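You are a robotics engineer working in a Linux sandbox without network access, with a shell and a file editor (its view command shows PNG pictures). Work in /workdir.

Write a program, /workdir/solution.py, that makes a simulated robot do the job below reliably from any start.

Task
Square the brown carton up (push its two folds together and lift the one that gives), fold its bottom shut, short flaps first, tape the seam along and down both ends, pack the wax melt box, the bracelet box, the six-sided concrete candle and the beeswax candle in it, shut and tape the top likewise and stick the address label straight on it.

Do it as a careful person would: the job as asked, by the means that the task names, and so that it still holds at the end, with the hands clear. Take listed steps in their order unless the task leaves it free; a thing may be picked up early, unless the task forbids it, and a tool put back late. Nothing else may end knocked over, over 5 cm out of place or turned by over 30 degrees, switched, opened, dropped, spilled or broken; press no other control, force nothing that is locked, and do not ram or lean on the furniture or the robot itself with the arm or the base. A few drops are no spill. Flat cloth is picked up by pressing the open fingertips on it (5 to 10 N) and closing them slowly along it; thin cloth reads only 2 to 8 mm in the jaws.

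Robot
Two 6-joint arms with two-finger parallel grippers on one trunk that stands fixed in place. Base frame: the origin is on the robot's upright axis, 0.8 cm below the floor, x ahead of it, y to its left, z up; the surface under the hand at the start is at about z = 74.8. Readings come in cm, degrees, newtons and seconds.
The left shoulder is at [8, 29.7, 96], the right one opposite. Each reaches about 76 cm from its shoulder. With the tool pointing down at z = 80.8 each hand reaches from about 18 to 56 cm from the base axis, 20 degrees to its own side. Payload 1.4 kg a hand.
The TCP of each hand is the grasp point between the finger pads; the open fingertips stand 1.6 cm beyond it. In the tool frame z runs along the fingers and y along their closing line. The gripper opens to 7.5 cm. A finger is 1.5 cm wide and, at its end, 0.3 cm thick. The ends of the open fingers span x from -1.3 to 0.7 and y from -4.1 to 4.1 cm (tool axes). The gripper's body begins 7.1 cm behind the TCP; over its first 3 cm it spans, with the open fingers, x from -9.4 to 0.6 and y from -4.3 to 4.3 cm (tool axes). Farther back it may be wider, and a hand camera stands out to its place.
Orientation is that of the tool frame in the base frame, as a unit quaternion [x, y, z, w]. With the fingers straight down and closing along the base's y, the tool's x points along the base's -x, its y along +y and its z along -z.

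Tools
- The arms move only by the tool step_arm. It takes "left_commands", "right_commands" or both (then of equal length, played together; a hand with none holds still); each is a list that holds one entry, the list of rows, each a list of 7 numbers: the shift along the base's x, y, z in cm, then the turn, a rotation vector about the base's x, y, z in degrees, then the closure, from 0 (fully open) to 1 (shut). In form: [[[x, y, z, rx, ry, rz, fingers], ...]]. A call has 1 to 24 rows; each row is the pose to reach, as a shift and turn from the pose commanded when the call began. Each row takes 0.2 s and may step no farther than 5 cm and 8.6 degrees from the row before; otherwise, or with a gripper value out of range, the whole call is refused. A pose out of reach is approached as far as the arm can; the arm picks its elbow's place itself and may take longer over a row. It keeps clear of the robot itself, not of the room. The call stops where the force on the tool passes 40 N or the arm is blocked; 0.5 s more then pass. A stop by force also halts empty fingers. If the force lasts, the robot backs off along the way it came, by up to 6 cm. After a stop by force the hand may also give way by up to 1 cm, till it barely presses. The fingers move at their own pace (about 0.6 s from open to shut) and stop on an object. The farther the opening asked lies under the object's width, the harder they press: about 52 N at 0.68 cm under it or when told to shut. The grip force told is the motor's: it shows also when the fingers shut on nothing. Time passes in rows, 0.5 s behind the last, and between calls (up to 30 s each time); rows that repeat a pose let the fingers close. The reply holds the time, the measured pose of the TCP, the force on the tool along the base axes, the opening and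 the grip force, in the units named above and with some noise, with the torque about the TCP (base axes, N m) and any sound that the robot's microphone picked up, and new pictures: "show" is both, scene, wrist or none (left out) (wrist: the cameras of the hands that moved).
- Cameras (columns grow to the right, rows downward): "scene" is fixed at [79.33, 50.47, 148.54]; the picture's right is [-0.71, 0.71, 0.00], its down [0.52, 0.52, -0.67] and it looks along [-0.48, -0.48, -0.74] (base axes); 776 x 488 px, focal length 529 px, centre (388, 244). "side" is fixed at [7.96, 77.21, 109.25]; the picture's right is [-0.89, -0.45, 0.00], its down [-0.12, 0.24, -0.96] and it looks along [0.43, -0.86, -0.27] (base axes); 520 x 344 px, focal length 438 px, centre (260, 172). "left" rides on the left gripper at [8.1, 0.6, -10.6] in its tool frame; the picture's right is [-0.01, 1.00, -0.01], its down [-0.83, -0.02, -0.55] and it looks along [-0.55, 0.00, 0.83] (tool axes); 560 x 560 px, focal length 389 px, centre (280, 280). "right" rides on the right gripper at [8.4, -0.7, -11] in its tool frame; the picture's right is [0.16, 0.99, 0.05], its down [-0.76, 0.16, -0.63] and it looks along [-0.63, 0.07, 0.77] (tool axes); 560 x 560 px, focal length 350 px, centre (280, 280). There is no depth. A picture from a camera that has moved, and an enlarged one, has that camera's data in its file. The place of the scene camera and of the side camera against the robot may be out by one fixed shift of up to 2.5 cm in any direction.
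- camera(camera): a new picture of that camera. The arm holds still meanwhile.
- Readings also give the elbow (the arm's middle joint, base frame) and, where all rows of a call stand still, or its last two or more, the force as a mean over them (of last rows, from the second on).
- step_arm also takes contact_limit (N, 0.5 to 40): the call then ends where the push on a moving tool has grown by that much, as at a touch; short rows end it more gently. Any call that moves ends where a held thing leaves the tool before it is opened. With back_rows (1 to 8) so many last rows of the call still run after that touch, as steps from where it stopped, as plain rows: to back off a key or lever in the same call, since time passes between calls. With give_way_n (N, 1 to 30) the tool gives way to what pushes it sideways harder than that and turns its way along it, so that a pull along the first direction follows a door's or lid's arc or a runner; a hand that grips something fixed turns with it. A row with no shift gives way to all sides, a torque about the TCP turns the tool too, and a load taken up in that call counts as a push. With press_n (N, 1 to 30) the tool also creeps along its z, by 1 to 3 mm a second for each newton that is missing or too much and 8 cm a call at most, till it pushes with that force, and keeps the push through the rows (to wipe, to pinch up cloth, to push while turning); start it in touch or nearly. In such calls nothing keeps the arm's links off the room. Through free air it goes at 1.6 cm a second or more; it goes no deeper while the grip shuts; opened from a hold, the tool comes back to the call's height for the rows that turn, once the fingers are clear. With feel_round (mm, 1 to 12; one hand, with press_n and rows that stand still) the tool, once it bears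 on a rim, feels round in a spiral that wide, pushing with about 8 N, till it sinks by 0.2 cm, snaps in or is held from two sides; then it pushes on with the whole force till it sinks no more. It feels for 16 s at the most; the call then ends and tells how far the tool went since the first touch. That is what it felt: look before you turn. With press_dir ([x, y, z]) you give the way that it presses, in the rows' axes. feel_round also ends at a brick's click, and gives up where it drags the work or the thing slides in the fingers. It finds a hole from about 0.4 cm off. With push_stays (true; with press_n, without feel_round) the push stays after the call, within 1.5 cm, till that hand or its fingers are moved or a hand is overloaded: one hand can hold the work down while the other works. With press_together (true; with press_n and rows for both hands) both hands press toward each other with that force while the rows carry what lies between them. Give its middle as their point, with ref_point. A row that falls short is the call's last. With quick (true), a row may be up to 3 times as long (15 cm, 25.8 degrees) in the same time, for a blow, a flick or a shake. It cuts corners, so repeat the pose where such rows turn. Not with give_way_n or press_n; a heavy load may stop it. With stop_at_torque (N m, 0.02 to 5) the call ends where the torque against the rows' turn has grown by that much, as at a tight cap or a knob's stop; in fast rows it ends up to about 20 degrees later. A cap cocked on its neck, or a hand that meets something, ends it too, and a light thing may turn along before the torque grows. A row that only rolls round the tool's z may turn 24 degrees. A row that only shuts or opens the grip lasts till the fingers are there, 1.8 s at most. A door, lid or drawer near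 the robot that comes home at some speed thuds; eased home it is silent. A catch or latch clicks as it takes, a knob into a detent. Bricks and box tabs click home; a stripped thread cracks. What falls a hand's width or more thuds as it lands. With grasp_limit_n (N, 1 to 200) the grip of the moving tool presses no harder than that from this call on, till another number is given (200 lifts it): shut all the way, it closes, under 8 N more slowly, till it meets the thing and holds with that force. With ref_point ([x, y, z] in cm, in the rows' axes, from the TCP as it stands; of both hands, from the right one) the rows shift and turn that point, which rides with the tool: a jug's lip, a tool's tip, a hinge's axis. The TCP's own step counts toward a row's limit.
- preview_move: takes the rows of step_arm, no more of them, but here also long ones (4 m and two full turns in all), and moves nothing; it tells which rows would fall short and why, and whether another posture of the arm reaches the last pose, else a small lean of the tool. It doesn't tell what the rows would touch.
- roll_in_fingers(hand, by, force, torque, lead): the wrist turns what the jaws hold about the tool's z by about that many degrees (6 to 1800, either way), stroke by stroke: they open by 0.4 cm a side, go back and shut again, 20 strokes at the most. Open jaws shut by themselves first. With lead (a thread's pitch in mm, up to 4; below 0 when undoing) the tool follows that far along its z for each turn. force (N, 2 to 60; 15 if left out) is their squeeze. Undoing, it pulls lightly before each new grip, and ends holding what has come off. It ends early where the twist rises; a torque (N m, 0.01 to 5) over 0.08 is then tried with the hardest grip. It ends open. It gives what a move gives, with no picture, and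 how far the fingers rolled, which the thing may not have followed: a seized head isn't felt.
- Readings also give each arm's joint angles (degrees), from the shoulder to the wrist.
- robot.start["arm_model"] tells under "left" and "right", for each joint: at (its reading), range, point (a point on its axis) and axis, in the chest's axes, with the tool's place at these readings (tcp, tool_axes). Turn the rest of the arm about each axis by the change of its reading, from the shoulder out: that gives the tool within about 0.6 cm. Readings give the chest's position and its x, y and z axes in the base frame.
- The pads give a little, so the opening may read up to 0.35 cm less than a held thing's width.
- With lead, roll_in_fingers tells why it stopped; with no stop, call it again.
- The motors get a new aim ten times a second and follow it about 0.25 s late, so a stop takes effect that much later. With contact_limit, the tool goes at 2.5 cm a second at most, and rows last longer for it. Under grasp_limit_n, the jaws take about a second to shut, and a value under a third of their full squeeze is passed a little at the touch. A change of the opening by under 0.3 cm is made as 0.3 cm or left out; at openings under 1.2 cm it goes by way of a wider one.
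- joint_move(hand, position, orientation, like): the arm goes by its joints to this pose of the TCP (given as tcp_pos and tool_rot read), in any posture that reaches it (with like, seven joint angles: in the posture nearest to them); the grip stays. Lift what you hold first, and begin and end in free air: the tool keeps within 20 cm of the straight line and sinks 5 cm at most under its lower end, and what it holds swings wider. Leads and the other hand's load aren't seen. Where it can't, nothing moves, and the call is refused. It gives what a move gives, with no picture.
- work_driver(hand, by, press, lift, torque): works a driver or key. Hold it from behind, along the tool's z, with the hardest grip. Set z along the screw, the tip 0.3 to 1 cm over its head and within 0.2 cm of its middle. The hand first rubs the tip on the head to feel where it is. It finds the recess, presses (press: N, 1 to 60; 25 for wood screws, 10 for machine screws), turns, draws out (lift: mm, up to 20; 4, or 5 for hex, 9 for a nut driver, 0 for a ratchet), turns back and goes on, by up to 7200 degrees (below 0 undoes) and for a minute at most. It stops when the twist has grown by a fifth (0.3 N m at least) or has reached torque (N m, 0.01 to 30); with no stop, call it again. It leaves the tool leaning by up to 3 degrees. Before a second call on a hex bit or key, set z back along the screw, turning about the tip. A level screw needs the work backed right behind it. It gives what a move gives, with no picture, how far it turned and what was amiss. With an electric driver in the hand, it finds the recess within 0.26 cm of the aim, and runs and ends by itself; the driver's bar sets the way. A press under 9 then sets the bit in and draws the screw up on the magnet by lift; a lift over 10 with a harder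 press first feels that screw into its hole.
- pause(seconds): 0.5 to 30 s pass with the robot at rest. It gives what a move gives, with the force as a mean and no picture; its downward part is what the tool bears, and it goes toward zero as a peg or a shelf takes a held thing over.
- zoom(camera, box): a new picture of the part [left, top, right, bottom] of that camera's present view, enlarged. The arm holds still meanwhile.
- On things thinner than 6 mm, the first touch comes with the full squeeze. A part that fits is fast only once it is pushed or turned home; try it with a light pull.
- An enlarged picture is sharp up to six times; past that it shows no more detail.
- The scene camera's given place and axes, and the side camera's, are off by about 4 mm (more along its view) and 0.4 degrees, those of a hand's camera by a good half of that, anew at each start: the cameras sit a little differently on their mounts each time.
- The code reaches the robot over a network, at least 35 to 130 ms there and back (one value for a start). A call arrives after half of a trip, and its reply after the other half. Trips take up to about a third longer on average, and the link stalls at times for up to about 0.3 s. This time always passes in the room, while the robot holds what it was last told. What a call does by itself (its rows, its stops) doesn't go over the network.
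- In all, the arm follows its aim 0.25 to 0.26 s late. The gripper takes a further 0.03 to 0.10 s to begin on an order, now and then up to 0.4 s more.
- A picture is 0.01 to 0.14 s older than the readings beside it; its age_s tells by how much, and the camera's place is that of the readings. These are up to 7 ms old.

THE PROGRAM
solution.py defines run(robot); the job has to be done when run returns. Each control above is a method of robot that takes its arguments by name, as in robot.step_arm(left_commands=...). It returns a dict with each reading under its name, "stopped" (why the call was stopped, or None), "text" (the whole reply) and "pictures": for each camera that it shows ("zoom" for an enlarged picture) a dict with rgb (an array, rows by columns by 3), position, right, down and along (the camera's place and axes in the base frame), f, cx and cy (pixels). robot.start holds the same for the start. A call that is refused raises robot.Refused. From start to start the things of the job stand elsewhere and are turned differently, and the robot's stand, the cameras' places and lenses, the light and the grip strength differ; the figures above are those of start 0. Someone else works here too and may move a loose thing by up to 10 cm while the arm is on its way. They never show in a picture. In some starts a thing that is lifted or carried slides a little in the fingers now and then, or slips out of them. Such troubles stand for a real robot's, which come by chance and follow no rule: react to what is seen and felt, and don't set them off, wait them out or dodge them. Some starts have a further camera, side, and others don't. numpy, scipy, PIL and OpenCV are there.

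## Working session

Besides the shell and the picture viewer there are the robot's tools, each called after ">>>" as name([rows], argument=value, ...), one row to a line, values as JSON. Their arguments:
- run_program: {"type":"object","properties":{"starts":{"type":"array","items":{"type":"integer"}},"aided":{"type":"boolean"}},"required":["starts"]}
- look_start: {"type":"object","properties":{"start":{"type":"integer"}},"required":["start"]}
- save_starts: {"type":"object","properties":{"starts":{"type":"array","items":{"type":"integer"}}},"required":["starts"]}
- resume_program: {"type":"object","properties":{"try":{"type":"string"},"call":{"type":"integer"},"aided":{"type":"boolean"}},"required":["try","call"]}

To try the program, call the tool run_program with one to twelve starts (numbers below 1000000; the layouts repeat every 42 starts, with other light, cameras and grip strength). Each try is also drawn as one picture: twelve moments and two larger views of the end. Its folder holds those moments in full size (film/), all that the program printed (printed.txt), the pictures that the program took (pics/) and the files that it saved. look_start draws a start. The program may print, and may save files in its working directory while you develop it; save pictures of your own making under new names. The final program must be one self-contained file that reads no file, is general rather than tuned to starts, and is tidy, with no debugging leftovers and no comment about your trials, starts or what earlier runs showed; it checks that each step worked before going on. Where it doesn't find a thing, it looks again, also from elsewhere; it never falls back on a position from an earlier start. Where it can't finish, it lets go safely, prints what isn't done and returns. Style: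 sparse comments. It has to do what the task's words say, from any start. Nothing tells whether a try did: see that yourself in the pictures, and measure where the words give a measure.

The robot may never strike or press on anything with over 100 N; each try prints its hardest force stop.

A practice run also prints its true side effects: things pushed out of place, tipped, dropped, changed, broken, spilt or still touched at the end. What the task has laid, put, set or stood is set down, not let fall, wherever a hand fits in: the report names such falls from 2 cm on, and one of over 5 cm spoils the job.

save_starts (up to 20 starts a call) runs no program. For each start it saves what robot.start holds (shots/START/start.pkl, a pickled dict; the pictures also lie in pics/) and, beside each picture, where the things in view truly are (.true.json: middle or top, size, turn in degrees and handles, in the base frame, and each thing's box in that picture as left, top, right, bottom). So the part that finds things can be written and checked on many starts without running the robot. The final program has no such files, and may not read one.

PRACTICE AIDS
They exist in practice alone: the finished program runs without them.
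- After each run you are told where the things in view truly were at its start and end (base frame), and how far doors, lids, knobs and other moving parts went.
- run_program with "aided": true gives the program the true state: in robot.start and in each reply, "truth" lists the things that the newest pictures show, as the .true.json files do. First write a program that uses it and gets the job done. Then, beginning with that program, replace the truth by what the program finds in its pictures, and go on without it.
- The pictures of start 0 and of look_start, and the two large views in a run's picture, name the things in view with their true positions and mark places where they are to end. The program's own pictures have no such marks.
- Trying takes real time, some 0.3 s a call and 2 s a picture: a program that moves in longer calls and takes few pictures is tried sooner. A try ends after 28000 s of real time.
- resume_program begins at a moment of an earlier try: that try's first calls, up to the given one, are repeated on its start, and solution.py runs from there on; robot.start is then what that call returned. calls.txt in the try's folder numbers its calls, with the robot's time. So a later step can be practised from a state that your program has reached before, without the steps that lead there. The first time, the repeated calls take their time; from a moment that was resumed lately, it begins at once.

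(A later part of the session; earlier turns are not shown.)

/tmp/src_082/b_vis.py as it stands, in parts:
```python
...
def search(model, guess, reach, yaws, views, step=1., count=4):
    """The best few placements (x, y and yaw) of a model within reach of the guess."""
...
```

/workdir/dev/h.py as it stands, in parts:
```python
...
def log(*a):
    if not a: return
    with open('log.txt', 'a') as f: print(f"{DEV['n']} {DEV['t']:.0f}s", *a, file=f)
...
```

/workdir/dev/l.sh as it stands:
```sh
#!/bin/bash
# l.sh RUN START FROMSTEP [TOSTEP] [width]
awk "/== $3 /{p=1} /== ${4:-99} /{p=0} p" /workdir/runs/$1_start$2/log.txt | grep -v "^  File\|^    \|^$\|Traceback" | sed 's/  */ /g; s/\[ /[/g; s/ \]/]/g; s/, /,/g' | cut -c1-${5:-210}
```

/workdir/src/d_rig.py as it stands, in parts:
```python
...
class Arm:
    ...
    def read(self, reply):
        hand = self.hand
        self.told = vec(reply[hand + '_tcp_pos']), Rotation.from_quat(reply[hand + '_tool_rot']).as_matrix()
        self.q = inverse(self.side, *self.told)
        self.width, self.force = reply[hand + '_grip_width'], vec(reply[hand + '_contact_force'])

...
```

```bash
cd /workdir; dev/l.sh 082 26 10 11 175 | grep -v "look:\|settle\|stand_by" | sed 's/ C\[.*//' | head -90
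```

```text
295 640s == 10 pack
299 647s see wax melt box 0.65 [71.63 8.96 74.61 56.18 0. 0. 0.95] ERR[-0.8 0.1 -0.1] -1 k1.00
299 647s pack wax melt box [5.72 -1. 0.7 0.] flaw 0.4 pick 98.5 [35. 35. 35. 29.] [0.85 1.35 1.27 1.7] -15.0 2.690119347449889 10.0 11.0 14.7
302 650s see wax melt box 0.73 [71.78 9. 74.61 56.94 0. 0. 0.95] ERR[-0.6 0.1 -0.1] -0 k1.00
302 650s shift wax melt box [56. 46. 74.61 90.] flaw 90.9 price 0.5 [-36. -38. 32. 27.] 35.0 -10.0
302 650s coax 2.8911865826738756 0.0 0.25 50.0 -20.0 -30.0 -74.63983493928072
304 660s coax:1335 L[74.4 15.8 80.1] F[-10 3 2] w0.00 m3
305 666s coax:1336 L[72.2 11.8 80.5] F[0 0 -5] w0.00 m5
308 671s see wax melt box 0.74 [71.68 6.34 74.61 64.17 0. 0. 0.95] ERR[-0.2 0.5 -0.1] -1 k1.00
308 671s shift wax melt box [56. 46. 74.61 90.] flaw 127.2 price 0.5 [-45. -47. 7. -10.] 5.0 -10.0
308 671s coax 6.029397231530165 0.0 0.25 50.0 0.0 60.0 -83.98620515962742
308 671s !!TROUBLE the wax melt box is out of reach
313 682s watch 0.67 [46.4 6.8 74.6 63.9 91.2 0.8 -69.9 2.9 -67.5 90.] ERR[-0.4 -0.1 0.1] -0
317 690s see wax melt box 0.74 [71.35 6.12 74.61 64.87 0. 0. 0.95] ERR[-0.6 0.3 -0.1] -0 k1.00
317 690s pack wax melt box [5.42 -0.5 0.7 180.] flaw 5.5 pick 124.2 [25. 25. 25. 23.] [-0.46 1.44 1.38 2.3] 5.0 0.0 -10.0 6.0 15.4
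318 694s pick:1201 L[67.8 7.8 75.5] F[0 8 25] w6.95 m-3
319 694s see wax melt box 0.57 [71.84 6.36 74.61 64.61 0. 0. 0.95] ERR[-0.1 0.6 -0.1] -0 k1.00
319 694s see wax melt box 0.58 [71.67 6.28 74.61 64.87 0. 0. 0.95] ERR[-0.2 0.5 -0.1] -0 k1.00
320 696s pick:1205 !!STOP stopped in row 4 (left hand): the force on the tool passed its limit at 47 N (the readings are from after the stop); the commanded pose is now the me
320 696s !!TROUBLE stopped in row 4 (left hand): the force on the tool passed its limit at 47 N (the readings are from after the stop); the commanded pose is now the measured 
321 698s withdraw:2273 L[67.9 11. 77.2] F[14 -3 -3] w7.03 m1
328 709s watch 0.66 [46.2 6.5 74.6 63.3 91.3 1.3 -69.6 2.2 -67.5 90.] ERR[-0.3 -0.1 0.1] 0
332 718s see wax melt box 0.72 [71.42 6.28 74.61 64.45 0. 0. 0.95] ERR[-0.5 0.5 -0.1] -1 k1.00
332 718s pack wax melt box [5.42 -0.5 0.7 180.] flaw 5.5 pick 125.7 [25. 25. 25. 23.] [-0.46 1.41 1.32 2.25] 5.0 0.0 -10.0 6.0 15.7
333 722s pick:1201 L[67.5 5.9 75.8] F[-3 5 22] w6.97 m-4
334 722s see wax melt box 0.63 [72.57 6.9 74.61 65.01 0. 0. 0.95] ERR[0.7 1.1 -0.1] 0 k1.00
337 726s see wax melt box 0.77 [71.37 6.18 74.61 64.44 0. 0. 0.95] ERR[-0.5 0.4 -0.1] -1 k1.00
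337 726s pack wax melt box [5.42 -0.5 0.7 180.] flaw 5.5 pick 124.9 [25. 25. 25. 23.] [-0.46 1.41 1.32 2.25] 5.0 0.0 -10.0 6.0 15.7
338 731s pick:1201 L[67.7 7.3 75.5] F[0 7 26] w6.95 m-3
339 731s see wax melt box 0.64 [71.72 6.36 74.61 64.67 0. 0. 0.95] ERR[-0.2 0.6 -0.1] -0 k1.00
340 733s pick:1205 !!STOP stopped in row 4 (left hand): the force on the tool passed its limit at 45 N (the readings are from after the stop); the commanded pose is now the me
340 733s !!TROUBLE stopped in row 4 (left hand): the force on the tool passed its limit at 45 N (the readings are from after the stop); the commanded pose is now the measured 
341 735s withdraw:2273 L[67.5 10.4 77.2] F[-1 0 -3] w7.03 m2
348 745s watch 0.67 [45.6 6. 74.6 62. 91.1 1.3 -70.1 2.1 -67.4 90.] ERR[-0.3 0. 0.1] 0
352 754s see wax melt box 0.77 [71.43 6.03 74.61 64.38 0. 0. 0.95] ERR[-0.5 0.2 -0.1] -1 k1.00
352 754s pack wax melt box [5.42 0.5 0.7 0.] flaw 12.9 pick 118.3 [30. 30. 23. 15.] [-1.4 -0.34 1.34 2.02] 15.0 1.7934128982999258 -10.0 0.0 16.2
353 759s pick:1201 L[67.4 8.1 74.9] F[-1 5 28] w6.95 m-3
354 759s see wax melt box 0.42 [70.76 6.59 74.61 64.95 0. 0. 0.95] ERR[-1.1 0.8 -0.1] -0 k1.00
357 761s see wax melt box 0.69 [71.47 5.94 74.61 64.42 0. 0. 0.95] ERR[-0.4 0.1 -0.1] -1 k1.00
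357 761s pack wax melt box [5.42 -0.5 0.7 180.] flaw 0.7 pick 132.5 [31. 31. 31. 31.] [0.83 0.77 0.68 1.59] -5.0 1.7934128982999258 -10.0 11.0 16.4
358 764s pick:1201 L[66.1 8.1 75.2] F[-3 14 30] w7.00 m-4
359 764s see wax melt box 0.59 [71.8 6.46 74.61 66.48 0. 0. 0.95] ERR[-0.1 0.7 -0.1] 1 k1.00
360 766s pick:1205 !!STOP stopped in row 3 (left hand): the force on the tool passed its limit at 45 N (the readings are from after the stop); the commanded pose is now the me
360 766s !!TROUBLE stopped in row 3 (left hand): the force on the tool passed its limit at 45 N (the readings are from after the stop); the commanded pose is now the measured 
361 769s withdraw:2273 L[65.4 18.7 79.7] F[-2 0 -3] w7.03 m6
368 778s watch 0.35 [45.8 6.6 74.6 51.5 99. -0.8 79.4 3. 111.2 90.] ERR[2.8 3.9 0.1] -1
368 778s watch 0.7 [41.9 2. 74.6 51.9 91.2 2. -63.7 2.7 -68. 90.] ERR[-0.5 0.1 0.1] -0
372 787s see wax melt box 0.7 [71.31 5.98 74.61 64.78 0. 0. 0.95] ERR[-0.6 0.2 -0.1] -0 k1.00
372 787s pack wax melt box [5.72 -1. 0.7 180.] flaw 0.2 pick 116.3 [28. 28. 28. 28.] [0.95 1.24 1.1 1.99] -5.0 2.690119347449889 -10.0 11.0 21.7
373 790s pick:1201 L[65. 9.5 74.7] F[-3 16 30] w7.03 m-4
374 790s see wax melt box 0.53 [71.61 6.76 74.61 66.21 0. 0. 0.95] ERR[-0.3 1. -0.1] 1 k1.00
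374 790s see wax melt box 0.6 [71.55 6.53 74.61 65.88 0. 0. 0.95] ERR[-0.3 0.7 -0.1] 1 k1.00
375 792s pick:1205 !!STOP stopped in row 2 (left hand): the force on the tool passed its limit at 44 N (the readings are from after the stop); the commanded pose is now the me
375 792s !!TROUBLE stopped in row 2 (left hand): the force on the tool passed its limit at 44 N (the readings are from after the stop); the commanded pose is now the measured 
376 795s withdraw:2273 L[61.6 16.9 82.7] F[10 0 -2] w7.03 m9
383 804s watch 0.66 [42. 1.8 74.6 52. 91.2 1.3 -68.5 2.3 -67.8 90.] ERR[-0.4 -0.1 0.1] 0
387 812s see wax melt box 0.77 [72.11 6.67 74.61 65.3 0. 0. 0.95] ERR[0.2 0.9 -0.1] 0 k1.00
387 812s pack wax melt box [5.72 -1. 0.7 180.] flaw 0.2 pick 117.0 [29. 29. 29. 29.] [0.95 1.27 1.18 2.08] -5.0 2.690119347449889 -10.0 11.0 21.8
388 815s pick:1201 L[66.1 9.8 74.6] F[-4 15 31] w7.00 m-3
389 815s see wax melt box 0.39 [71.3 6.93 74.61 65.41 0. 0. 0.95] ERR[-0.6 1.1 -0.1] 0 k1.00
392 817s see wax melt box 0.76 [71.48 6.01 74.61 64.54 0. 0. 0.95] ERR[-0.4 0.2 -0.1] -0 k1.00
392 817s pack wax melt box [5.72 -1. 0.7 180.] flaw 0.2 pick 116.0 [29. 29. 29. 29.] [0.95 1.27 1.18 2.08] -5.0 2.690119347449889 -10.0 11.0 21.8
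393 820s pick:1201 L[66.4 8.5 75.3] F[-3 13 27] w7.00 m-3
394 820s see wax melt box 0.52 [71.71 6.63 74.61 66.8 0. 0. 0.95] ERR[-0.2 0.8 -0.1] 2 k1.00
394 820s see wax melt box 0.6 [71.68 6.39 74.61 65.92 0. 0. 0.95] ERR[-0.2 0.6 -0.1] 1 k1.00
395 822s pick:1205 !!STOP stopped in row 3 (left hand): the force on the tool passed its limit at 42 N (the readings are from after the stop); the commanded pose is now the me
395 822s !!TROUBLE stopped in row 3 (left hand): the force on the tool passed its limit at 42 N (the readings are from after the stop); the commanded pose is now the measured 
<run_path>.Failed: stopped in row 3 (left hand): the force on the tool passed its limit at 42 N (the readings are from after the stop); the commanded pose is now the measured 
396 825s withdraw:2273 L[64.8 11.2 82.3] F[14 -2 -1] w7.03 m8
```

```bash
cd /workdir; grep -H " coax " runs/07[5-9]_start*/log.txt runs/08*_start*/log.txt | sed 's/runs.//; s/.log.txt//' | cut -c1-150; sed -n '/def make_room/,/def drag/p' src/g_carton.py
```

```text
075_start45:377 722s coax 0.0019171248067138312 270.0 -0.25 50.0 0.0 0.0 -77.02564815511779
075_start55:329 630s coax 0.021733257808595474 270.0 -0.25 50.0 -40.0 30.0 -82.39755557973422
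076_start42:364 703s coax 0.06900366248211419 270.0 0.0 30.0 -60.0 60.0 -125.35475907024497
076_start42:369 715s coax 0.24866572543570112 270.0 0.25 10.0 20.0 30.0 -144.2973844381829
076_start42:374 726s coax 2.0021250503163497 270.0 0.0 10.0 20.0 60.0 -166.95802512657443
076_start42:379 737s coax 1.805971753870094 270.0 0.25 20.0 -40.0 -60.0 -183.33605362317851
076_start42:385 755s coax 5.538136795303206 210.0 0.25 20.0 20.0 60.0 -199.00526384161523
076_start45:322 624s coax 0.06410391589447859 270.0 -0.25 50.0 20.0 0.0 -76.68339905602917
076_start45:327 635s coax 0.0 270.0 -0.25 40.0 0.0 0.0 -75.52225702144813
076_start45:332 646s coax 0.0 180.0 0.0 30.0 0.0 0.0 -230.16339615551365
076_start45:337 657s coax 0.0 90.0 -0.25 30.0 -40.0 0.0 -241.66653568393323
076_start45:358 683s coax 2.6261357403860273 270.0 -0.25 20.0 -20.0 30.0 -361.90384390294525
080_start45:351 681s coax 0.0019171248067138312 270.0 -0.25 50.0 0.0 0.0 -77.02735933182629
080_start45:356 693s coax 0.0 90.0 -0.25 40.0 0.0 0.0 -255.44845508891595
080_start45:361 704s coax 0.042784325261635565 270.0 -0.25 30.0 0.0 -30.0 -414.10970915325873
080_start45:366 714s coax 9.407972956555 270.0 -0.25 50.0 0.0 0.0 -397.951575522477
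080_start57:342 690s coax 0.13145575892276118 270.0 -0.25 60.0 -40.0 60.0 -61.42530182097022
080_start57:347 705s coax 0.02173325780860273 330.0 0.0 50.0 -40.0 30.0 -58.474488739105965
080_start57:352 718s coax 0.09115952419498462 270.0 0.25 60.0 -40.0 60.0 -77.12750142926997
080_start57:382 763s coax 4.1287348524741 210.0 0.25 60.0 -60.0 60.0 -92.87141959831364
081_start45:342 706s coax 0.02173325780860273 90.0 -0.25 50.0 0.0 30.0 -256.48124918670186
081_start58:359 686s coax 0.0 90.0 -0.25 40.0 -40.0 30.0 -241.15418921066117
081_start58:364 697s coax 0.00032113286852148933 90.0 -0.25 20.0 -40.0 30.0 -232.4739494034263
081_start62:57 89s coax 0.05800841657533359 270.0 0.25 60.0 -20.0 -60.0 -102.27737052149523
081_start62:63 104s coax 0.0 180.0 0.0 40.0 -20.0 0.0 -103.72120119090631
081_start62:68 115s coax 0.0 180.0 0.0 40.0 0.0 0.0 -90.42147472152851
081_start62:73 126s coax 0.0 0.0 0.0 40.0 0.0 0.0 -261.71082154145154
081_start62:78 136s coax 0.0 0.0 0.0 40.0 -20.0 0.0 -260.4554470400194
081_start62:83 147s coax 0.021733257808595474 90.0 -0.25 50.0 0.0 30.0 -255.87341536452575
081_start62:389 778s coax 0.0 90.0 -0.25 40.0 -40.0 0.0 -244.05582002376036
082_start24:368 729s coax 0.0 270.0 -0.25 40.0 -20.0 0.0 -83.56701256969914
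082_start26:302 650s coax 2.8911865826738756 0.0 0.25 50.0 -20.0 -30.0 -74.63983493928072
082_start26:308 671s coax 6.029397231530165 0.0 0.25 50.0 0.0 60.0 -83.98620515962742
082_start29:347 703s coax 0.06600471609235099 270.0 -0.25 20.0 -20.0 0.0 -61.981640095852384
082_start31:389 756s coax 0.0034602268888072043 330.0 0.0 40.0 -40.0 30.0 -43.16413361466257
082_start31:394 768s coax 0.009772660602033457 270.0 0.25 50.0 -60.0 60.0 -64.29660730141525
082_start31:399 782s coax 0.009772660602038323 270.0 0.25 50.0 -60.0 60.0 -75.98225160688825
082_start31:404 796s coax 0.13522453928397238 270.0 0.25 60.0 -60.0 60.0 -84.27127779519304
082_start31:409 810s coax 0.0008173788646718783 270.0 0.25 60.0 -60.0 90.0 -95.37907084920757
082_start31:414 825s coax 1.3783598049026033 270.0 0.25 50.0 -40.0 90.0 -114.0335569815552
082_start31:419 838s coax 3.271951945919593 270.0 0.25 60.0 -60.0 90.0 -116.15881511110618
082_start87:409 817s coax 0.0019171248067159868 270.0 -0.25 50.0 0.0 0.0 -77.50803975517523
082_start87:414 831s coax 0.0 270.0 -0.25 40.0 0.0 0.0 -77.15265359677053
082_start87:419 843s coax 0.0009500314596322889 90.0 -0.25 30.0 0.0 -30.0 -234.8302261875004
082_start87:440 877s coax 0.0 90.0 0.25 20.0 60.0 30.0 -304.87700977782794
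082_start87:445 888s coax 7.994672062489434 270.0 -0.25 30.0 40.0 -60.0 -398.92331117773483
    def make_room(self):
        """Chooses where to square the carton, and moves what lies where it or the hands will go."""
        now = self.carton.x[:4]
        sites = np.vstack([now, self.sites(range(36, 54, 2), range(-4, 21, 2), range(-110, -69, 10))])
        cost = norm(wrap(sites - vec(43, 8, self.level, -90)) / vec(8, 8, 1, 25), axis=1) / 2 + .6 * (sites != now).any(1)
        aims = {self.left: [poke_fold(1, 0, 1.5, 0), *map(stop_fold, (100, 118, 135))],
                self.right: [poke_fold(-1, 1, 1.5, 0), fork_fold(90), fork_fold(135)]}
        aims[self.right] += [seen_from_base(vec(0, 0, 0, 180), aim) for aim in self.tube_pinch(90)]
        self.goal = self.choose_site(sites, cost, dots([cuboid(-12, 27, -9, 13, 0, 0)]), aims, [*self.goods, self.gun])
        zone = [self.swept(self.goal, np.linspace(.4, 1, 4)), self.work_zone()]
        for arm, own in aims.items():
            centres, radii = arm.balls(postures(arm, self.goal, own), 2)
            zone += [(centres + np.outer(radii, unit(out - Z))).reshape(-1, 3) for out in (X, Y, -X, -Y)]
        zone = np.vstack(zone)
        for item in [*sorted(self.goods, key=lambda good: norm(good.x[:3] - shoulder(1)) - 5 * good.height), self.gun]:
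            if self.room_for(item, item.x, zone) < 1 or item is self.gun and self.awkward(item, item.x) > 1.5:
                self.rig.stand_by(self.rig.other(self.arm_for(item)))
                self.set_aside(item, np.vstack([zone, self.swept(self.goal, (0, .2))]))

    def drag(self):
```

```bash
cd /workdir; for s in 31 87; do echo "#$s"; (dev/l.sh 082 $s 0 2 140| grep "box\|candle" | grep -v "inhand"; dev/l.sh 082 $s 10 11 140) | grep -v "look:\|settle\|stand_by\|:[0-9]* L\|watch\|inhand\|refine\|lag" | sed 's/ C\[.*//; s/ERR.*//' | head -64; done
```

```text
#31
41 66s beeswax candle 0.71 [43.94 25.93 74.86 -1.03 0. 0. 1.05] 
41 66s wax melt box 0.7 [53.72 30.16 74.86 81.93 0. 0. 0.99] 
41 66s concrete candle 0.66 [62.19 29.79 74.86 30.17 0. 0. 1.06] 
41 66s bracelet box 0.64 [34.36 25.78 74.86 17.77 0. 0. 0.99] 
45 83s see beeswax candle 0.61 [43.97 25.99 74.86 -0.91 0. 0. 1.05] 
45 83s shift beeswax candle [42. 40. 74.86 30.] flaw 0.0 price 0.1 [33. 22. 33. 22.] -5.0 0.0
47 87s see beeswax candle 0.62 [43.79 26.13 74.86 0.19 0. 0. 1.05] 
47 87s see beeswax candle 0.66 [43.81 26.09 74.86 1.14 0. 0. 1.05] 
58 102s see wax melt box 0.74 [53.83 30.27 74.86 81.84 0. 0. 0.99] 
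58 102s shift wax melt box [54. 40. 74.86 90.] flaw 0.2 price 0.0 [26. 24. 23. 23.] -5.0 0.0
60 105s see wax melt box 0.78 [53.79 30.34 74.86 81.88 0. 0. 0.99] 
60 105s see wax melt box 0.79 [53.81 30.36 74.86 81.87 0. 0. 0.99] 
327 662s == 10 pack
331 668s see wax melt box 0.71 [53.79 39.73 74.86 89.21 0. 0. 0.99] 
331 668s pack wax melt box [5.51 -1. 0.7 180.] flaw 0.3 pick 0.0 [31. 31. 31. 31.] [0.92 1.14 1.08 2.01] -5.0 0.0 0.0 11.0 11.2
333 673s see wax melt box 0.71 [53.85 39.63 74.86 89.67 0. 0. 0.99] 
333 673s see wax melt box 0.74 [53.82 39.66 74.86 89.46 0. 0. 0.99] 
352 707s see wax melt box 0.73 [48.56 13.32 75.56 424.11 0. 0. 0.99] 
352 707s packed [5.86 -0.84 0.7 360.66] [5.51 -1. 0.7 180.]
355 710s see bracelet box 0.72 [34.35 25.88 74.86 18.42 0. 0. 0.99] 
355 710s pack bracelet box [5.86 -0.84 3.33 180.] flaw 0.0 pick 0.0 [30. 30. 26. 18.] [1.48 1.35 1.76 2.84] -5.0 0.0 0.0 6.0 -1.5
357 715s see bracelet box 0.71 [34.2 25.86 74.86 18.45 0. 0. 0.99] 
357 715s see bracelet box 0.75 [34.26 25.9 74.86 18.45 0. 0. 0.99] 
378 747s see bracelet box 0.73 [48.97 12.21 78.19 240.86 0. 0. 0.99] 
378 747s packed [6.01 -0.99 3.33 179.16] [5.86 -0.84 3.33 180.]
381 750s see concrete candle 0.69 [62.23 29.88 74.86 30.27 0. 0. 1.06] 
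381 750s pack concrete candle [-6.76 -1.8 0.7 -300.] flaw 7.7 pick 23.7 [10. 10. 10. 10.] [-0.78 1.13 1.28 1.77] 15.0 0.0 0.0 -6.0 5.3
384 752s see concrete candle 0.71 [62.31 29.95 74.86 30.08 0. 0. 1.06] 
384 752s shift concrete candle [52. 36. 74.86 30.] flaw 0.0 price 0.1 [27. 19. 57. 52.] 25.0 0.0
386 754s see concrete candle 0.11 [63.71 29.99 74.86 31.14 0. 0. 1.06] 
389 756s see concrete candle 0.64 [58.11 22.92 74.86 35.42 0. 0. 1.06] 
389 756s shift concrete candle [52. 36. 74.86 45.] flaw 5.2 price 0.1 [24. 14. 48. 38.] 15.0 0.0
389 756s coax 0.0034602268888072043 330.0 0.0 40.0 -40.0 30.0 -43.16413361466257
394 768s see concrete candle 0.69 [54.72 21.65 74.86 54.57 0. 0. 1.06] 
394 768s shift concrete candle [54. 36. 74.86 75.] flaw 8.2 price 0.2 [30. 19. 32. 22.] 10.0 0.0
394 768s coax 0.009772660602033457 270.0 0.25 50.0 -60.0 60.0 -64.29660730141525
399 782s see concrete candle 0.64 [52.41 21.53 74.86 65.64 0. 0. 1.06] 
399 782s shift concrete candle [52. 34. 74.86 90.] flaw 8.8 price 0.1 [28. 17. 32. 22.] 0.0 0.0
399 782s coax 0.009772660602038323 270.0 0.25 50.0 -60.0 60.0 -75.98225160688825
404 796s see concrete candle 0.62 [49.99 21.39 74.86 73.19 0. 0. 1.06] 
404 796s shift concrete candle [52. 34. 74.86 105.] flaw 10.3 price 0.1 [33. 23. 19. 19.] -5.0 0.0
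404 796s coax 0.13522453928397238 270.0 0.25 60.0 -60.0 60.0 -84.27127779519304
409 810s see concrete candle 0.61 [47.86 21.37 74.86 83.72 0. 0. 1.06] 
409 810s shift concrete candle [40. 30. 74.86 75.] flaw 13.6 price 0.1 [28. 28. 42. 31.] -15.0 0.0
409 810s coax 0.0008173788646718783 270.0 0.25 60.0 -60.0 90.0 -95.37907084920757
414 825s see concrete candle 0.6 [45.35 21.02 74.86 101.17 0. 0. 1.06] 
414 825s shift concrete candle [38. 28. 74.86 105.] flaw 12.2 price 0.1 [5. 5. 13. 13.] -5.0 0.0
414 825s coax 1.3783598049026033 270.0 0.25 50.0 -40.0 90.0 -114.0335569815552
419 838s see concrete candle 0.66 [44.68 19.69 74.86 101.24 0. 0. 1.06] 
419 838s shift concrete candle [38. 28. 74.86 105.] flaw 12.7 price 0.1 [5. 5. 16. 16.] -10.0 0.0
419 838s coax 3.271951945919593 270.0 0.25 60.0 -60.0 90.0 -116.15881511110618
419 838s !!TROUBLE the concrete candle is out of reach
428 854s see concrete candle 0.61 [44.59 19.58 74.86 159.2 0. 0. 1.06] 
428 854s pack concrete candle [-6.76 -1.3 0.7 -300.] flaw 0.3 pick 9.9 [13. 13. 13. 13.] [0.89 1.21 1.11 1.9] -20.0 0.0 0.0 -11.0 7.3
430 858s see concrete candle 0.0 [44.59 19.58 74.86 159.2 0. 0. 1.06] 
433 860s see concrete candle 0.67 [44.65 19.64 74.86 160.98 0. 0. 1.06] 
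433 860s pack concrete candle [-6.76 -1.3 0.7 -300.] flaw 0.3 pick 9.2 [13. 13. 13. 13.] [0.89 1.21 1.11 1.9] -20.0 0.0 0.0 -11.0 7.3
435 863s see concrete candle 0.62 [44.63 19.75 74.86 161.25 0. 0. 1.06] 
454 894s see concrete candle 0.61 [43.52 -8.46 75.56 -225.51 0. 0. 1.06] 
454 894s packed [-6.91 -1.2 0.7 -303.95] [-6.76 -1.3 0.7 -300.]
457 898s see beeswax candle 0.7 [42.33 39.78 74.86 29.71 0. 0. 1.05] 
457 898s pack beeswax candle [-1.83 2. 0.7 -55.] flaw 0.8 pick 0.0 [10. 10. 10. 10.] [0.7 0.62 1.05 2.02] -15.0 0.0 0.0 0.0 1.1
459 900s see beeswax candle 0.57 [42.13 39.77 74.86 29.15 0. 0. 1.05] 
459 900s see beeswax candle 0.65 [42.2 39.85 74.86 28.98 0. 0. 1.05] 
#87
41 62s beeswax candle 0.72 [40.62 43.7 74.77 1.56 0. 0. 0.99] 
41 62s wax melt box 0.69 [68.75 29.69 74.77 77.39 0. 0. 0.92] 
41 62s concrete candle 0.67 [44.65 20.85 74.77 -9.2 0. 0. 1.02] 
41 62s bracelet box 0.66 [56.46 24.96 74.77 102.93 0. 0. 0.92] 
45 81s see concrete candle 0.69 [44.69 20.94 74.77 -9.38 0. 0. 1.02] 
45 81s shift concrete candle [50. 40. 74.77 30.] flaw 0.0 price 0.1 [36. 26. 30. 21.] -5.0 0.0
47 84s see concrete candle 0.69 [44.72 21.1 74.77 -9.14 0. 0. 1.02] 
47 84s see concrete candle 0.72 [44.69 21.08 74.77 -9.16 0. 0. 1.02] 
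58 100s see bracelet box 0.76 [56.72 25.21 74.77 103.74 0. 0. 0.92] 
58 100s shift bracelet box [60. 36. 74.77 255.] flaw 0.0 price 0.3 [11. 11. 16. 14.] -15.0 0.0
60 102s see bracelet box 0.73 [56.77 25.28 74.77 103.77 0. 0. 0.92] 
60 102s see bracelet box 0.77 [56.8 25.3 74.77 103.79 0. 0. 0.92] 
386 782s == 10 pack
390 790s see wax melt box 0.76 [69.1 30.1 74.77 77.73 0. 0. 0.92] 
390 790s pack wax melt box [5.82 -0.5 0.7 0.] flaw 0.7 pick 42.2 [36. 36. 36. 31.] [0.66 1. 1.09 1.57] -15.0 0.0 10.0 11.0 17.0
393 793s see wax melt box 0.75 [69.18 30.13 74.77 77.78 0. 0. 0.92] 
393 793s shift wax melt box [40. 32. 74.77 210.] flaw 42.3 price 0.2 [-24. -26. 29. 20.] -15.0 10.0
396 796s see bracelet box 0.71 [59.78 35.75 74.77 254.91 0. 0. 0.92] 
396 796s shift bracelet box [60. 36. 74.77 255.] flaw 0.0 price 0.3 [16. 15. 16. 14.] -15.0 0.0
398 802s see bracelet box 0.74 [59.92 35.93 74.77 255.1 0. 0. 0.92] 
398 802s see bracelet box 0.77 [59.89 35.9 74.77 255.07 0. 0. 0.92] 
409 817s see wax melt box 0.75 [69.17 30.13 74.77 77.62 0. 0. 0.92] 
409 817s shift wax melt box [40. 32. 74.77 210.] flaw 42.2 price 0.2 [-24. -26. 29. 20.] -15.0 10.0
409 817s coax 0.0019171248067159868 270.0 -0.25 50.0 0.0 0.0 -77.50803975517523
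414 831s see wax melt box 0.69 [64.04 30.39 74.77 77.54 0. 0. 0.92] 
414 831s shift wax melt box [40. 32. 74.77 45.] flaw 3.8 price 0.2 [13. 6. 9. 12.] 45.0 -10.0
414 831s coax 0.0 270.0 -0.25 40.0 0.0 0.0 -77.15265359677053
419 843s see wax melt box 0.69 [61.35 32.15 74.77 237.06 0. 0. 0.92] 
419 843s shift wax melt box [40. 32. 74.77 240.] flaw 13.1 price 0.1 [39. 39. 17. 20.] 50.0 0.0
419 843s coax 0.0009500314596322889 90.0 -0.25 30.0 0.0 -30.0 -234.8302261875004
424 856s see wax melt box 0.56 [57.41 37.16 74.77 311.42 0. 0. 0.92] 
424 856s shift wax melt box [40. 32. 74.77 255.] flaw 8.1 price 0.0 [26. 18. 9. 9.] 15.0 0.0
427 859s see concrete candle 0.64 [49.34 40.67 74.77 27.23 0. 0. 1.02] 
427 859s shift concrete candle [44. 34. 74.77 15.] flaw 0.0 price 0.1 [27. 16. 39. 29.] 0.0 0.0
429 862s see concrete candle 0.68 [49.47 40.59 74.77 26.68 0. 0. 1.02] 
429 862s see concrete candle 0.72 [49.42 40.68 74.77 26.76 0. 0. 1.02] 
440 877s see wax melt box 0.54 [57.34 37.46 74.77 313.15 0. 0. 0.92] 
440 877s shift wax melt box [50. 42. 74.77 285.] flaw 5.0 price 0.7 [33. 27. 25. 25.] 20.0 0.0
440 877s coax 0.0 90.0 0.25 20.0 60.0 30.0 -304.87700977782794
445 888s see wax melt box 0.72 [59.71 34.46 74.77 403.67 0. 0. 0.92] 
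445 888s shift wax melt box [52. 42. 74.77 75.] flaw 4.3 price 0.5 [27. 20. 46. 36.] 20.0 0.0
445 888s coax 7.994672062489434 270.0 -0.25 30.0 40.0 -60.0 -398.92331117773483
445 888s !!TROUBLE the wax melt box is out of reach
454 907s see wax melt box 0.52 [59.37 34.41 74.77 403. 0. 0. 0.92] 
454 907s pack wax melt box [5.82 0.5 0.7 180.] flaw 5.8 pick 4.1 [24. 24. 19. 11.] [-0.51 0.27 1.72 2.37] 15.0 0.0 -10.0 0.0 13.9
456 910s see wax melt box 0.72 [59.6 34.44 74.77 403.76 0. 0. 0.92] 
456 910s see wax melt box 0.68 [59.52 34.43 74.77 403.79 0. 0. 0.92] 
472 938s see wax melt box 0.76 [48.07 13.54 75.47 244.78 0. 0. 0.92] 
472 938s packed [6.15 0.02 0.7 180.95] [5.82 0.5 0.7 180.]
475 942s see bracelet box 0.74 [51.94 35.02 74.77 396.34 0. 0. 0.92] 
475 942s pack bracelet box [6.15 -0.48 3.14 180.] flaw 0.0 pick 0.0 [30. 30. 25. 17.] [1.21 1.22 1.76 2.98] 0.0 0.7683921036737786 0.0 6.0 -
477 946s see bracelet box 0.72 [51.71 35.01 74.77 396.39 0. 0. 0.92] 
477 946s see bracelet box 0.77 [51.77 35. 74.77 396.2 0. 0. 0.92] 
495 975s see bracelet box 0.76 [48.58 13.4 77.91 244.51 0. 0. 0.92] 
495 975s packed [6.43 -0.33 3.14 180.33] [6.15 -0.48 3.14 180.]
498 977s see concrete candle 0.61 [44.05 34.05 74.77 15.14 0. 0. 1.02] 
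498 977s pack concrete candle [-6.86 -1.8 0.7 0.] flaw 0.0 pick 0.0 [14. 14. 14. 14.] [1.26 1.7 1.66 2.36] 0.0 0.0 0.0 -11.0 6.1
500 981s see concrete candle 0.68 [44.02 34.09 74.77 15.32 0. 0. 1.02] 
500 981s see concrete candle 0.71 [44.05 34.13 74.77 15.3 0. 0. 1.02] 
518 1011s see concrete candle 0.6 [43.69 0.39 75.47 59.73 0. 0. 1.02] 
518 1011s packed [-7.06 -1.63 0.7 -3.44] [-6.86 -1.8 0.7 0.]
521 1015s see beeswax candle 0.68 [40.89 43.51 74.77 2.53 0. 0. 0.99] 
521 1015s pack beeswax candle [-1.45 1. 0.7 190.] flaw 0.0 pick 0.0 [34. 27. 18. 9.] [1.27 1.34 1.97 3.17] 15.0 0.0 0.0 0.0 1.5
523 1019s see beeswax candle 0.66 [40.73 44. 74.77 0.61 0. 0. 0.99] 
```

```bash
cd /workdir; grep "wax melt" runs/082_start26/log.txt | head -8 | cut -c1-120; cat > /tmp/far.py <<'E'
import glob,pickle,numpy as np,re
seen={}
for d in sorted(glob.glob('/workdir/runs/0[78]*_start*')):
    n=int(d.split('start')[1].split('_')[0])
    try: L=open(d+'/log.txt').read()
    except: continue
    r=[]
    for name in ('wax melt box','bracelet box','concrete candle','beeswax candle'):
        m=re.search(r's '+name+r' [0-9.]+ \[([^\]]*)\]',L)
        if m:
            x=np.array(m[1].split(),float); v=x[:2]-(6,30); a=(x[3]-np.degrees(np.arctan2(v[1],v[0]))+90)%180-90
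            r.append(f'{name[:3]}({x[0]:.0f},{x[1]:.0f}) r{np.hypot(*v):.0f} a{a:.0f}')
    if r: seen[n]=r
for n in sorted(seen): 
    far=[s for s in seen[n] if int(s.split(' r')[1].split()[0])>=55]
    if far: print(n,*far)
print(len(seen))
E
python3 /tmp/far.py
```

```text
42 71s wax melt box 0.67 [71.6   8.85 74.61 56.94  0.    0.    0.95] ERR[-0.8 -0.1 -0.1] -0 k1.00
299 647s see wax melt box 0.65 [71.63  8.96 74.61 56.18  0.    0.    0.95] ERR[-0.8  0.1 -0.1] -1 k1.00
299 647s pack wax melt box [ 5.72 -1.    0.7   0.  ] flaw 0.4 pick 98.5 [35. 35. 35. 29.] [0.85 1.35 1.27 1.7 ] -15.0 2.
302 650s see wax melt box 0.73 [71.78  9.   74.61 56.94  0.    0.    0.95] ERR[-0.6  0.1 -0.1] -0 k1.00
302 650s shift wax melt box [56.   46.   74.61 90.  ] flaw 90.9 price 0.5 [-36. -38.  32.  27.] 35.0 -10.0
308 671s see wax melt box 0.74 [71.68  6.34 74.61 64.17  0.    0.    0.95] ERR[-0.2  0.5 -0.1] -1 k1.00
308 671s shift wax melt box [56.   46.   74.61 90.  ] flaw 127.2 price 0.5 [-45. -47.   7. -10.] 5.0 -10.0
308 671s !!TROUBLE the wax melt box is out of reach
1 bra(60,25) r55 a-51
2 bra(61,31) r55 a-46
6 wax(59,49) r57 a18
11 bee(63,22) r57 a8
20 wax(66,2) r66 a-77
22 bra(61,48) r58 a-41
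23 wax(61,13) r58 a-60
24 bra(63,27) r57 a84
26 wax(72,9) r69 a75
27 wax(55,-0) r57 a44
31 con(62,30) r56 a30
43 bra(60,25) r55 a-50
45 wax(69,29) r63 a77
48 wax(59,49) r57 a19
51 wax(62,2) r62 a-43
53 bee(63,22) r57 a7
54 bra(67,43) r63 a23 con(68,34) r62 a30
55 bra(64,24) r58 a83
56 wax(59,14) r56 a14
57 con(67,20) r62 a61
58 con(63,11) r61 a51
59 wax(62,31) r56 a-60 bra(62,42) r57 a75
62 wax(67,3) r66 a-78
64 bra(61,48) r58 a-41
65 wax(61,13) r58 a-60
86 bra(61,30) r55 a-45
87 wax(69,30) r63 a78
50
```

```bash
cd /workdir; grep -H " shift " runs/07[5-9]_start*/log.txt runs/08*_start*/log.txt | grep "gun" | sed 's/runs.//; s/.log.txt//' | awk '{for(i=1;i<=NF;i++) if($i=="flaw" && $(i+1)>1) print}' | cut -c1-150; sed -n '/^def clearance/,/^def [a-z]*(/p' src/b_vis.py; cat dev/t5.py dev/kin.py
```

```text
075_start2:597 1190s shift tape gun [ 57.86 -27.42  76.74  13.25] flaw 6.0 price 0.0 [50. 50. 25. 24.] 55.0 0.0
082_start86:611 1218s shift tape gun [ 57.54 -27.52  76.75  13.1 ] flaw 3.1 price 0.0 [45. 45. 24. 24.] 55.0 0.0
def clearance(centres, radii, shape, most=4.):
    """The gap between each set of spheres and a shape, as far as it is under the most."""
    gaps = np.full(centres.shape[:-1], most + 9)
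    for solid in shape:
        low, high = solid.min((0, 1)), solid.max((0, 1))
        near = (abs(centres - (low + high) / 2) - (high - low) / 2).max(-1) < radii + most
        if near.any():
            normals, offsets = planes(solid)
            beyond = centres[near] @ normals.T - offsets
            side, end = beyond[:, :-2].max(1), beyond[:, -2:].max(1)
            gaps[near] = np.minimum(gaps[near], np.where(np.minimum(side, end) > 0, np.hypot(side, end), beyond.max(1)))
    return np.minimum((gaps - radii).min(-1), most)


def corners(shape):
__name__='x'
exec(open('/workdir/dev/lay.py').read())
def kin(s):
    f=Fake(start=pickle.load(open(f'/workdir/runs/057_start{s}/start.pkl','rb'))); j=load_job(f'/tmp/job_{s}.pkl',f); j.rig.robot=f; j.rig.attempt=0; f.rig=j.rig
    return j
Bench.recognise=lambda *a,**k:True
Rig.view=lambda *a:None
_take=Handler.take
Handler.take=lambda s,arm,th,w,*a:_take(s,arm,th,(-1,9),*a)
_coax=Handler.coax
def coax(s,g,site): _coax(s,g,site); g.x[:3]+=4*unit((site[:3]-g.x[:3])*[1,1,0])
Handler.coax=coax
def wt(s): s.carton.x[4]=90
Folder.watch_tube=wt; Folder.watch_angle=lambda *a:None; Rig.scene=lambda *a:None
Folder.watch=lambda s,*arms:[s.rig.look(a,s.carton.x[:3]+rim_height(s.carton.x)*Z,32,50) for a in arms]
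search=lambda m,x,*a:[x]
Handler.in_hand=lambda s,i,g:g
roller_state=lambda *a:()
miss=lambda *a:''
fit=lambda m,x,*a,**k:Fit(.6,x,None)
_sb=Rig.stand_by
_log=log
def log(*a):
    if a and a[0] not in('roller','refine','packed','tops','shrink','shift'): print(*a)
def mv(s,paths,*a,**k):
    fr=[f for f in traceback.extract_stack() if f.name not in ('mv','travel','grip','go','play')]
    m={arm.hand[0]:round(min(margin(inverse(arm.side,*o[:2])) for o in paths[arm])) for arm in paths}
    _move(s,paths,*a,**k)
    (c1,r1),(c2,r2)=(arm.balls() for arm in s.arms); gap=(cdist(c1,c2)-r2-r1[:,None]).min()
    if min(m.values())<-1 or gap<1 and fr[-1].name not in('run_tape','roll'): print('  !',fr[-1].name,fr[-1].lineno,m,'gap %.1f'%gap)
Rig.move=mv
def cbw(s,place,legs): s.carton.x[:4]=legs[-1][-1][0]
Taper.carry_by_walls=cbw
ims=[]
for s in sys.argv[1:]:
    j=kin(s); print('##',s,j.carton.x); t=time.time(); t0=DEV['t']
    S=[(j.screens(),(190,190,190)),(j.fixed,(0,0,0))]
    try:
        j.make_room()
        def sb(r,arm):
            j.carton.x[:4]=j.goal; _sb(r,arm)
        Rig.stand_by=sb
        j.drag(); Rig.stand_by=_sb; S+=[(j.screens(),(200,0,0))]; j.break_open(0); j.carton.x[4]=40; j.square()
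        for st,_ in j.STEPS[3:]: getattr(j,st)()
        S+=[(j.carton.shape+j.gun.shape,(0,0,255))]; print('## gun',wrap(j.gun.x[:4]-j.gun_home))
    except Failed as e: print('FAILED',e,[f.name for f in traceback.extract_tb(e.__traceback__)])
    Rig.stand_by=_sb
    print(round(time.time()-t),round(DEV['t']-t0)); ims.append(top(S,s))
montage(ims,'/workdir/view/a.png',3,1)
__name__='x'
exec(open('/workdir/dev/lay.py').read())
def kin(s):
    f=Fake(start=pickle.load(open(f'/workdir/runs/057_start{s}/start.pkl','rb'))); j=load_job(f'/tmp/job_{s}.pkl',f); j.rig.robot=f; f.rig=j.rig
    return j
Bench.recognise=lambda *a,**k:True
Rig.view=lambda *a:None
_take=Handler.take
Handler.take=lambda s,arm,th,w,*a:_take(s,arm,th,(-1,9),*a)
_coax=Handler.coax
def coax(s,g): _coax(s,g); g.x[:3]-=4*unit((g.x[:3]-shoulder(1))*[1,1,0])
Handler.coax=coax
def wt(s): s.carton.x[4]=90
Folder.watch_tube=wt
Folder.watch=lambda s,*arms:[s.rig.look(a,s.carton.x[:3]+rim_height(s.carton.x)*Z,32,50) for a in arms]
search=lambda m,x,*a:[x]
Handler.in_hand=lambda s,i,g:g
roller_state=lambda *a:()
miss=lambda *a:''
fit=lambda m,x,*a,**k:Fit(.6,x,None)
_sb=Rig.stand_by
_log=log
def log(*a):
    if a[0] not in('roller','refine','packed','tops','shrink','shift'): print(*a)
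def mv(s,paths,*a,**k):
    fr=[f for f in traceback.extract_stack() if f.name not in ('mv','travel','grip','go','play')]
    m={arm.hand[0]:round(min(margin(inverse(arm.side,*o[:2])) for o in paths[arm])) for arm in paths}
    _move(s,paths,*a,**k)
    (c1,r1),(c2,r2)=(arm.balls() for arm in s.arms); gap=(cdist(c1,c2)-r2-r1[:,None]).min()
    if min(m.values())<-1 or gap<1: print('  !',fr[-1].name,fr[-1].lineno,m,'gap %.1f'%gap)
Rig.move=mv
ims=[]
for s in []:
    j=kin(s); print('##',s,j.carton.x); t=time.time(); t0=DEV['t']
    S=[(j.screens(),(190,190,190)),(j.fixed,(0,0,0))]
    try:
        j.make_room()
        def sb(r,arm):
            j.carton.x[:4]=j.goal; _sb(r,arm)
        Rig.stand_by=sb
        j.drag(); Rig.stand_by=_sb; S+=[(j.screens(),(200,0,0))]; j.break_open(0); j.carton.x[4]=40; j.square()
        for st in j.STEPS[3:]: getattr(j,st)()
        S+=[(j.carton.shape,(0,0,255))]
    except Failed as e: print('FAILED',e,[f.name for f in traceback.extract_tb(e.__traceback__)])
    Rig.stand_by=_sb
    print(round(time.time()-t),round(DEV['t']-t0)); ims.append(top(S,s))

def upto(s,last):
    global log
    j=kin(s); L=log; log=lambda *a:None
    j.make_room()
    def sb(r,arm):
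        j.carton.x[:4]=j.goal; _sb(r,arm)
    Rig.stand_by=sb; Rig.move=_move
    j.drag(); Rig.stand_by=_sb; j.break_open(0); j.carton.x[4]=40; j.square()
    for st in j.STEPS[3:last+1]: getattr(j,st)()
    log=L; Rig.move=mv
    return j
```

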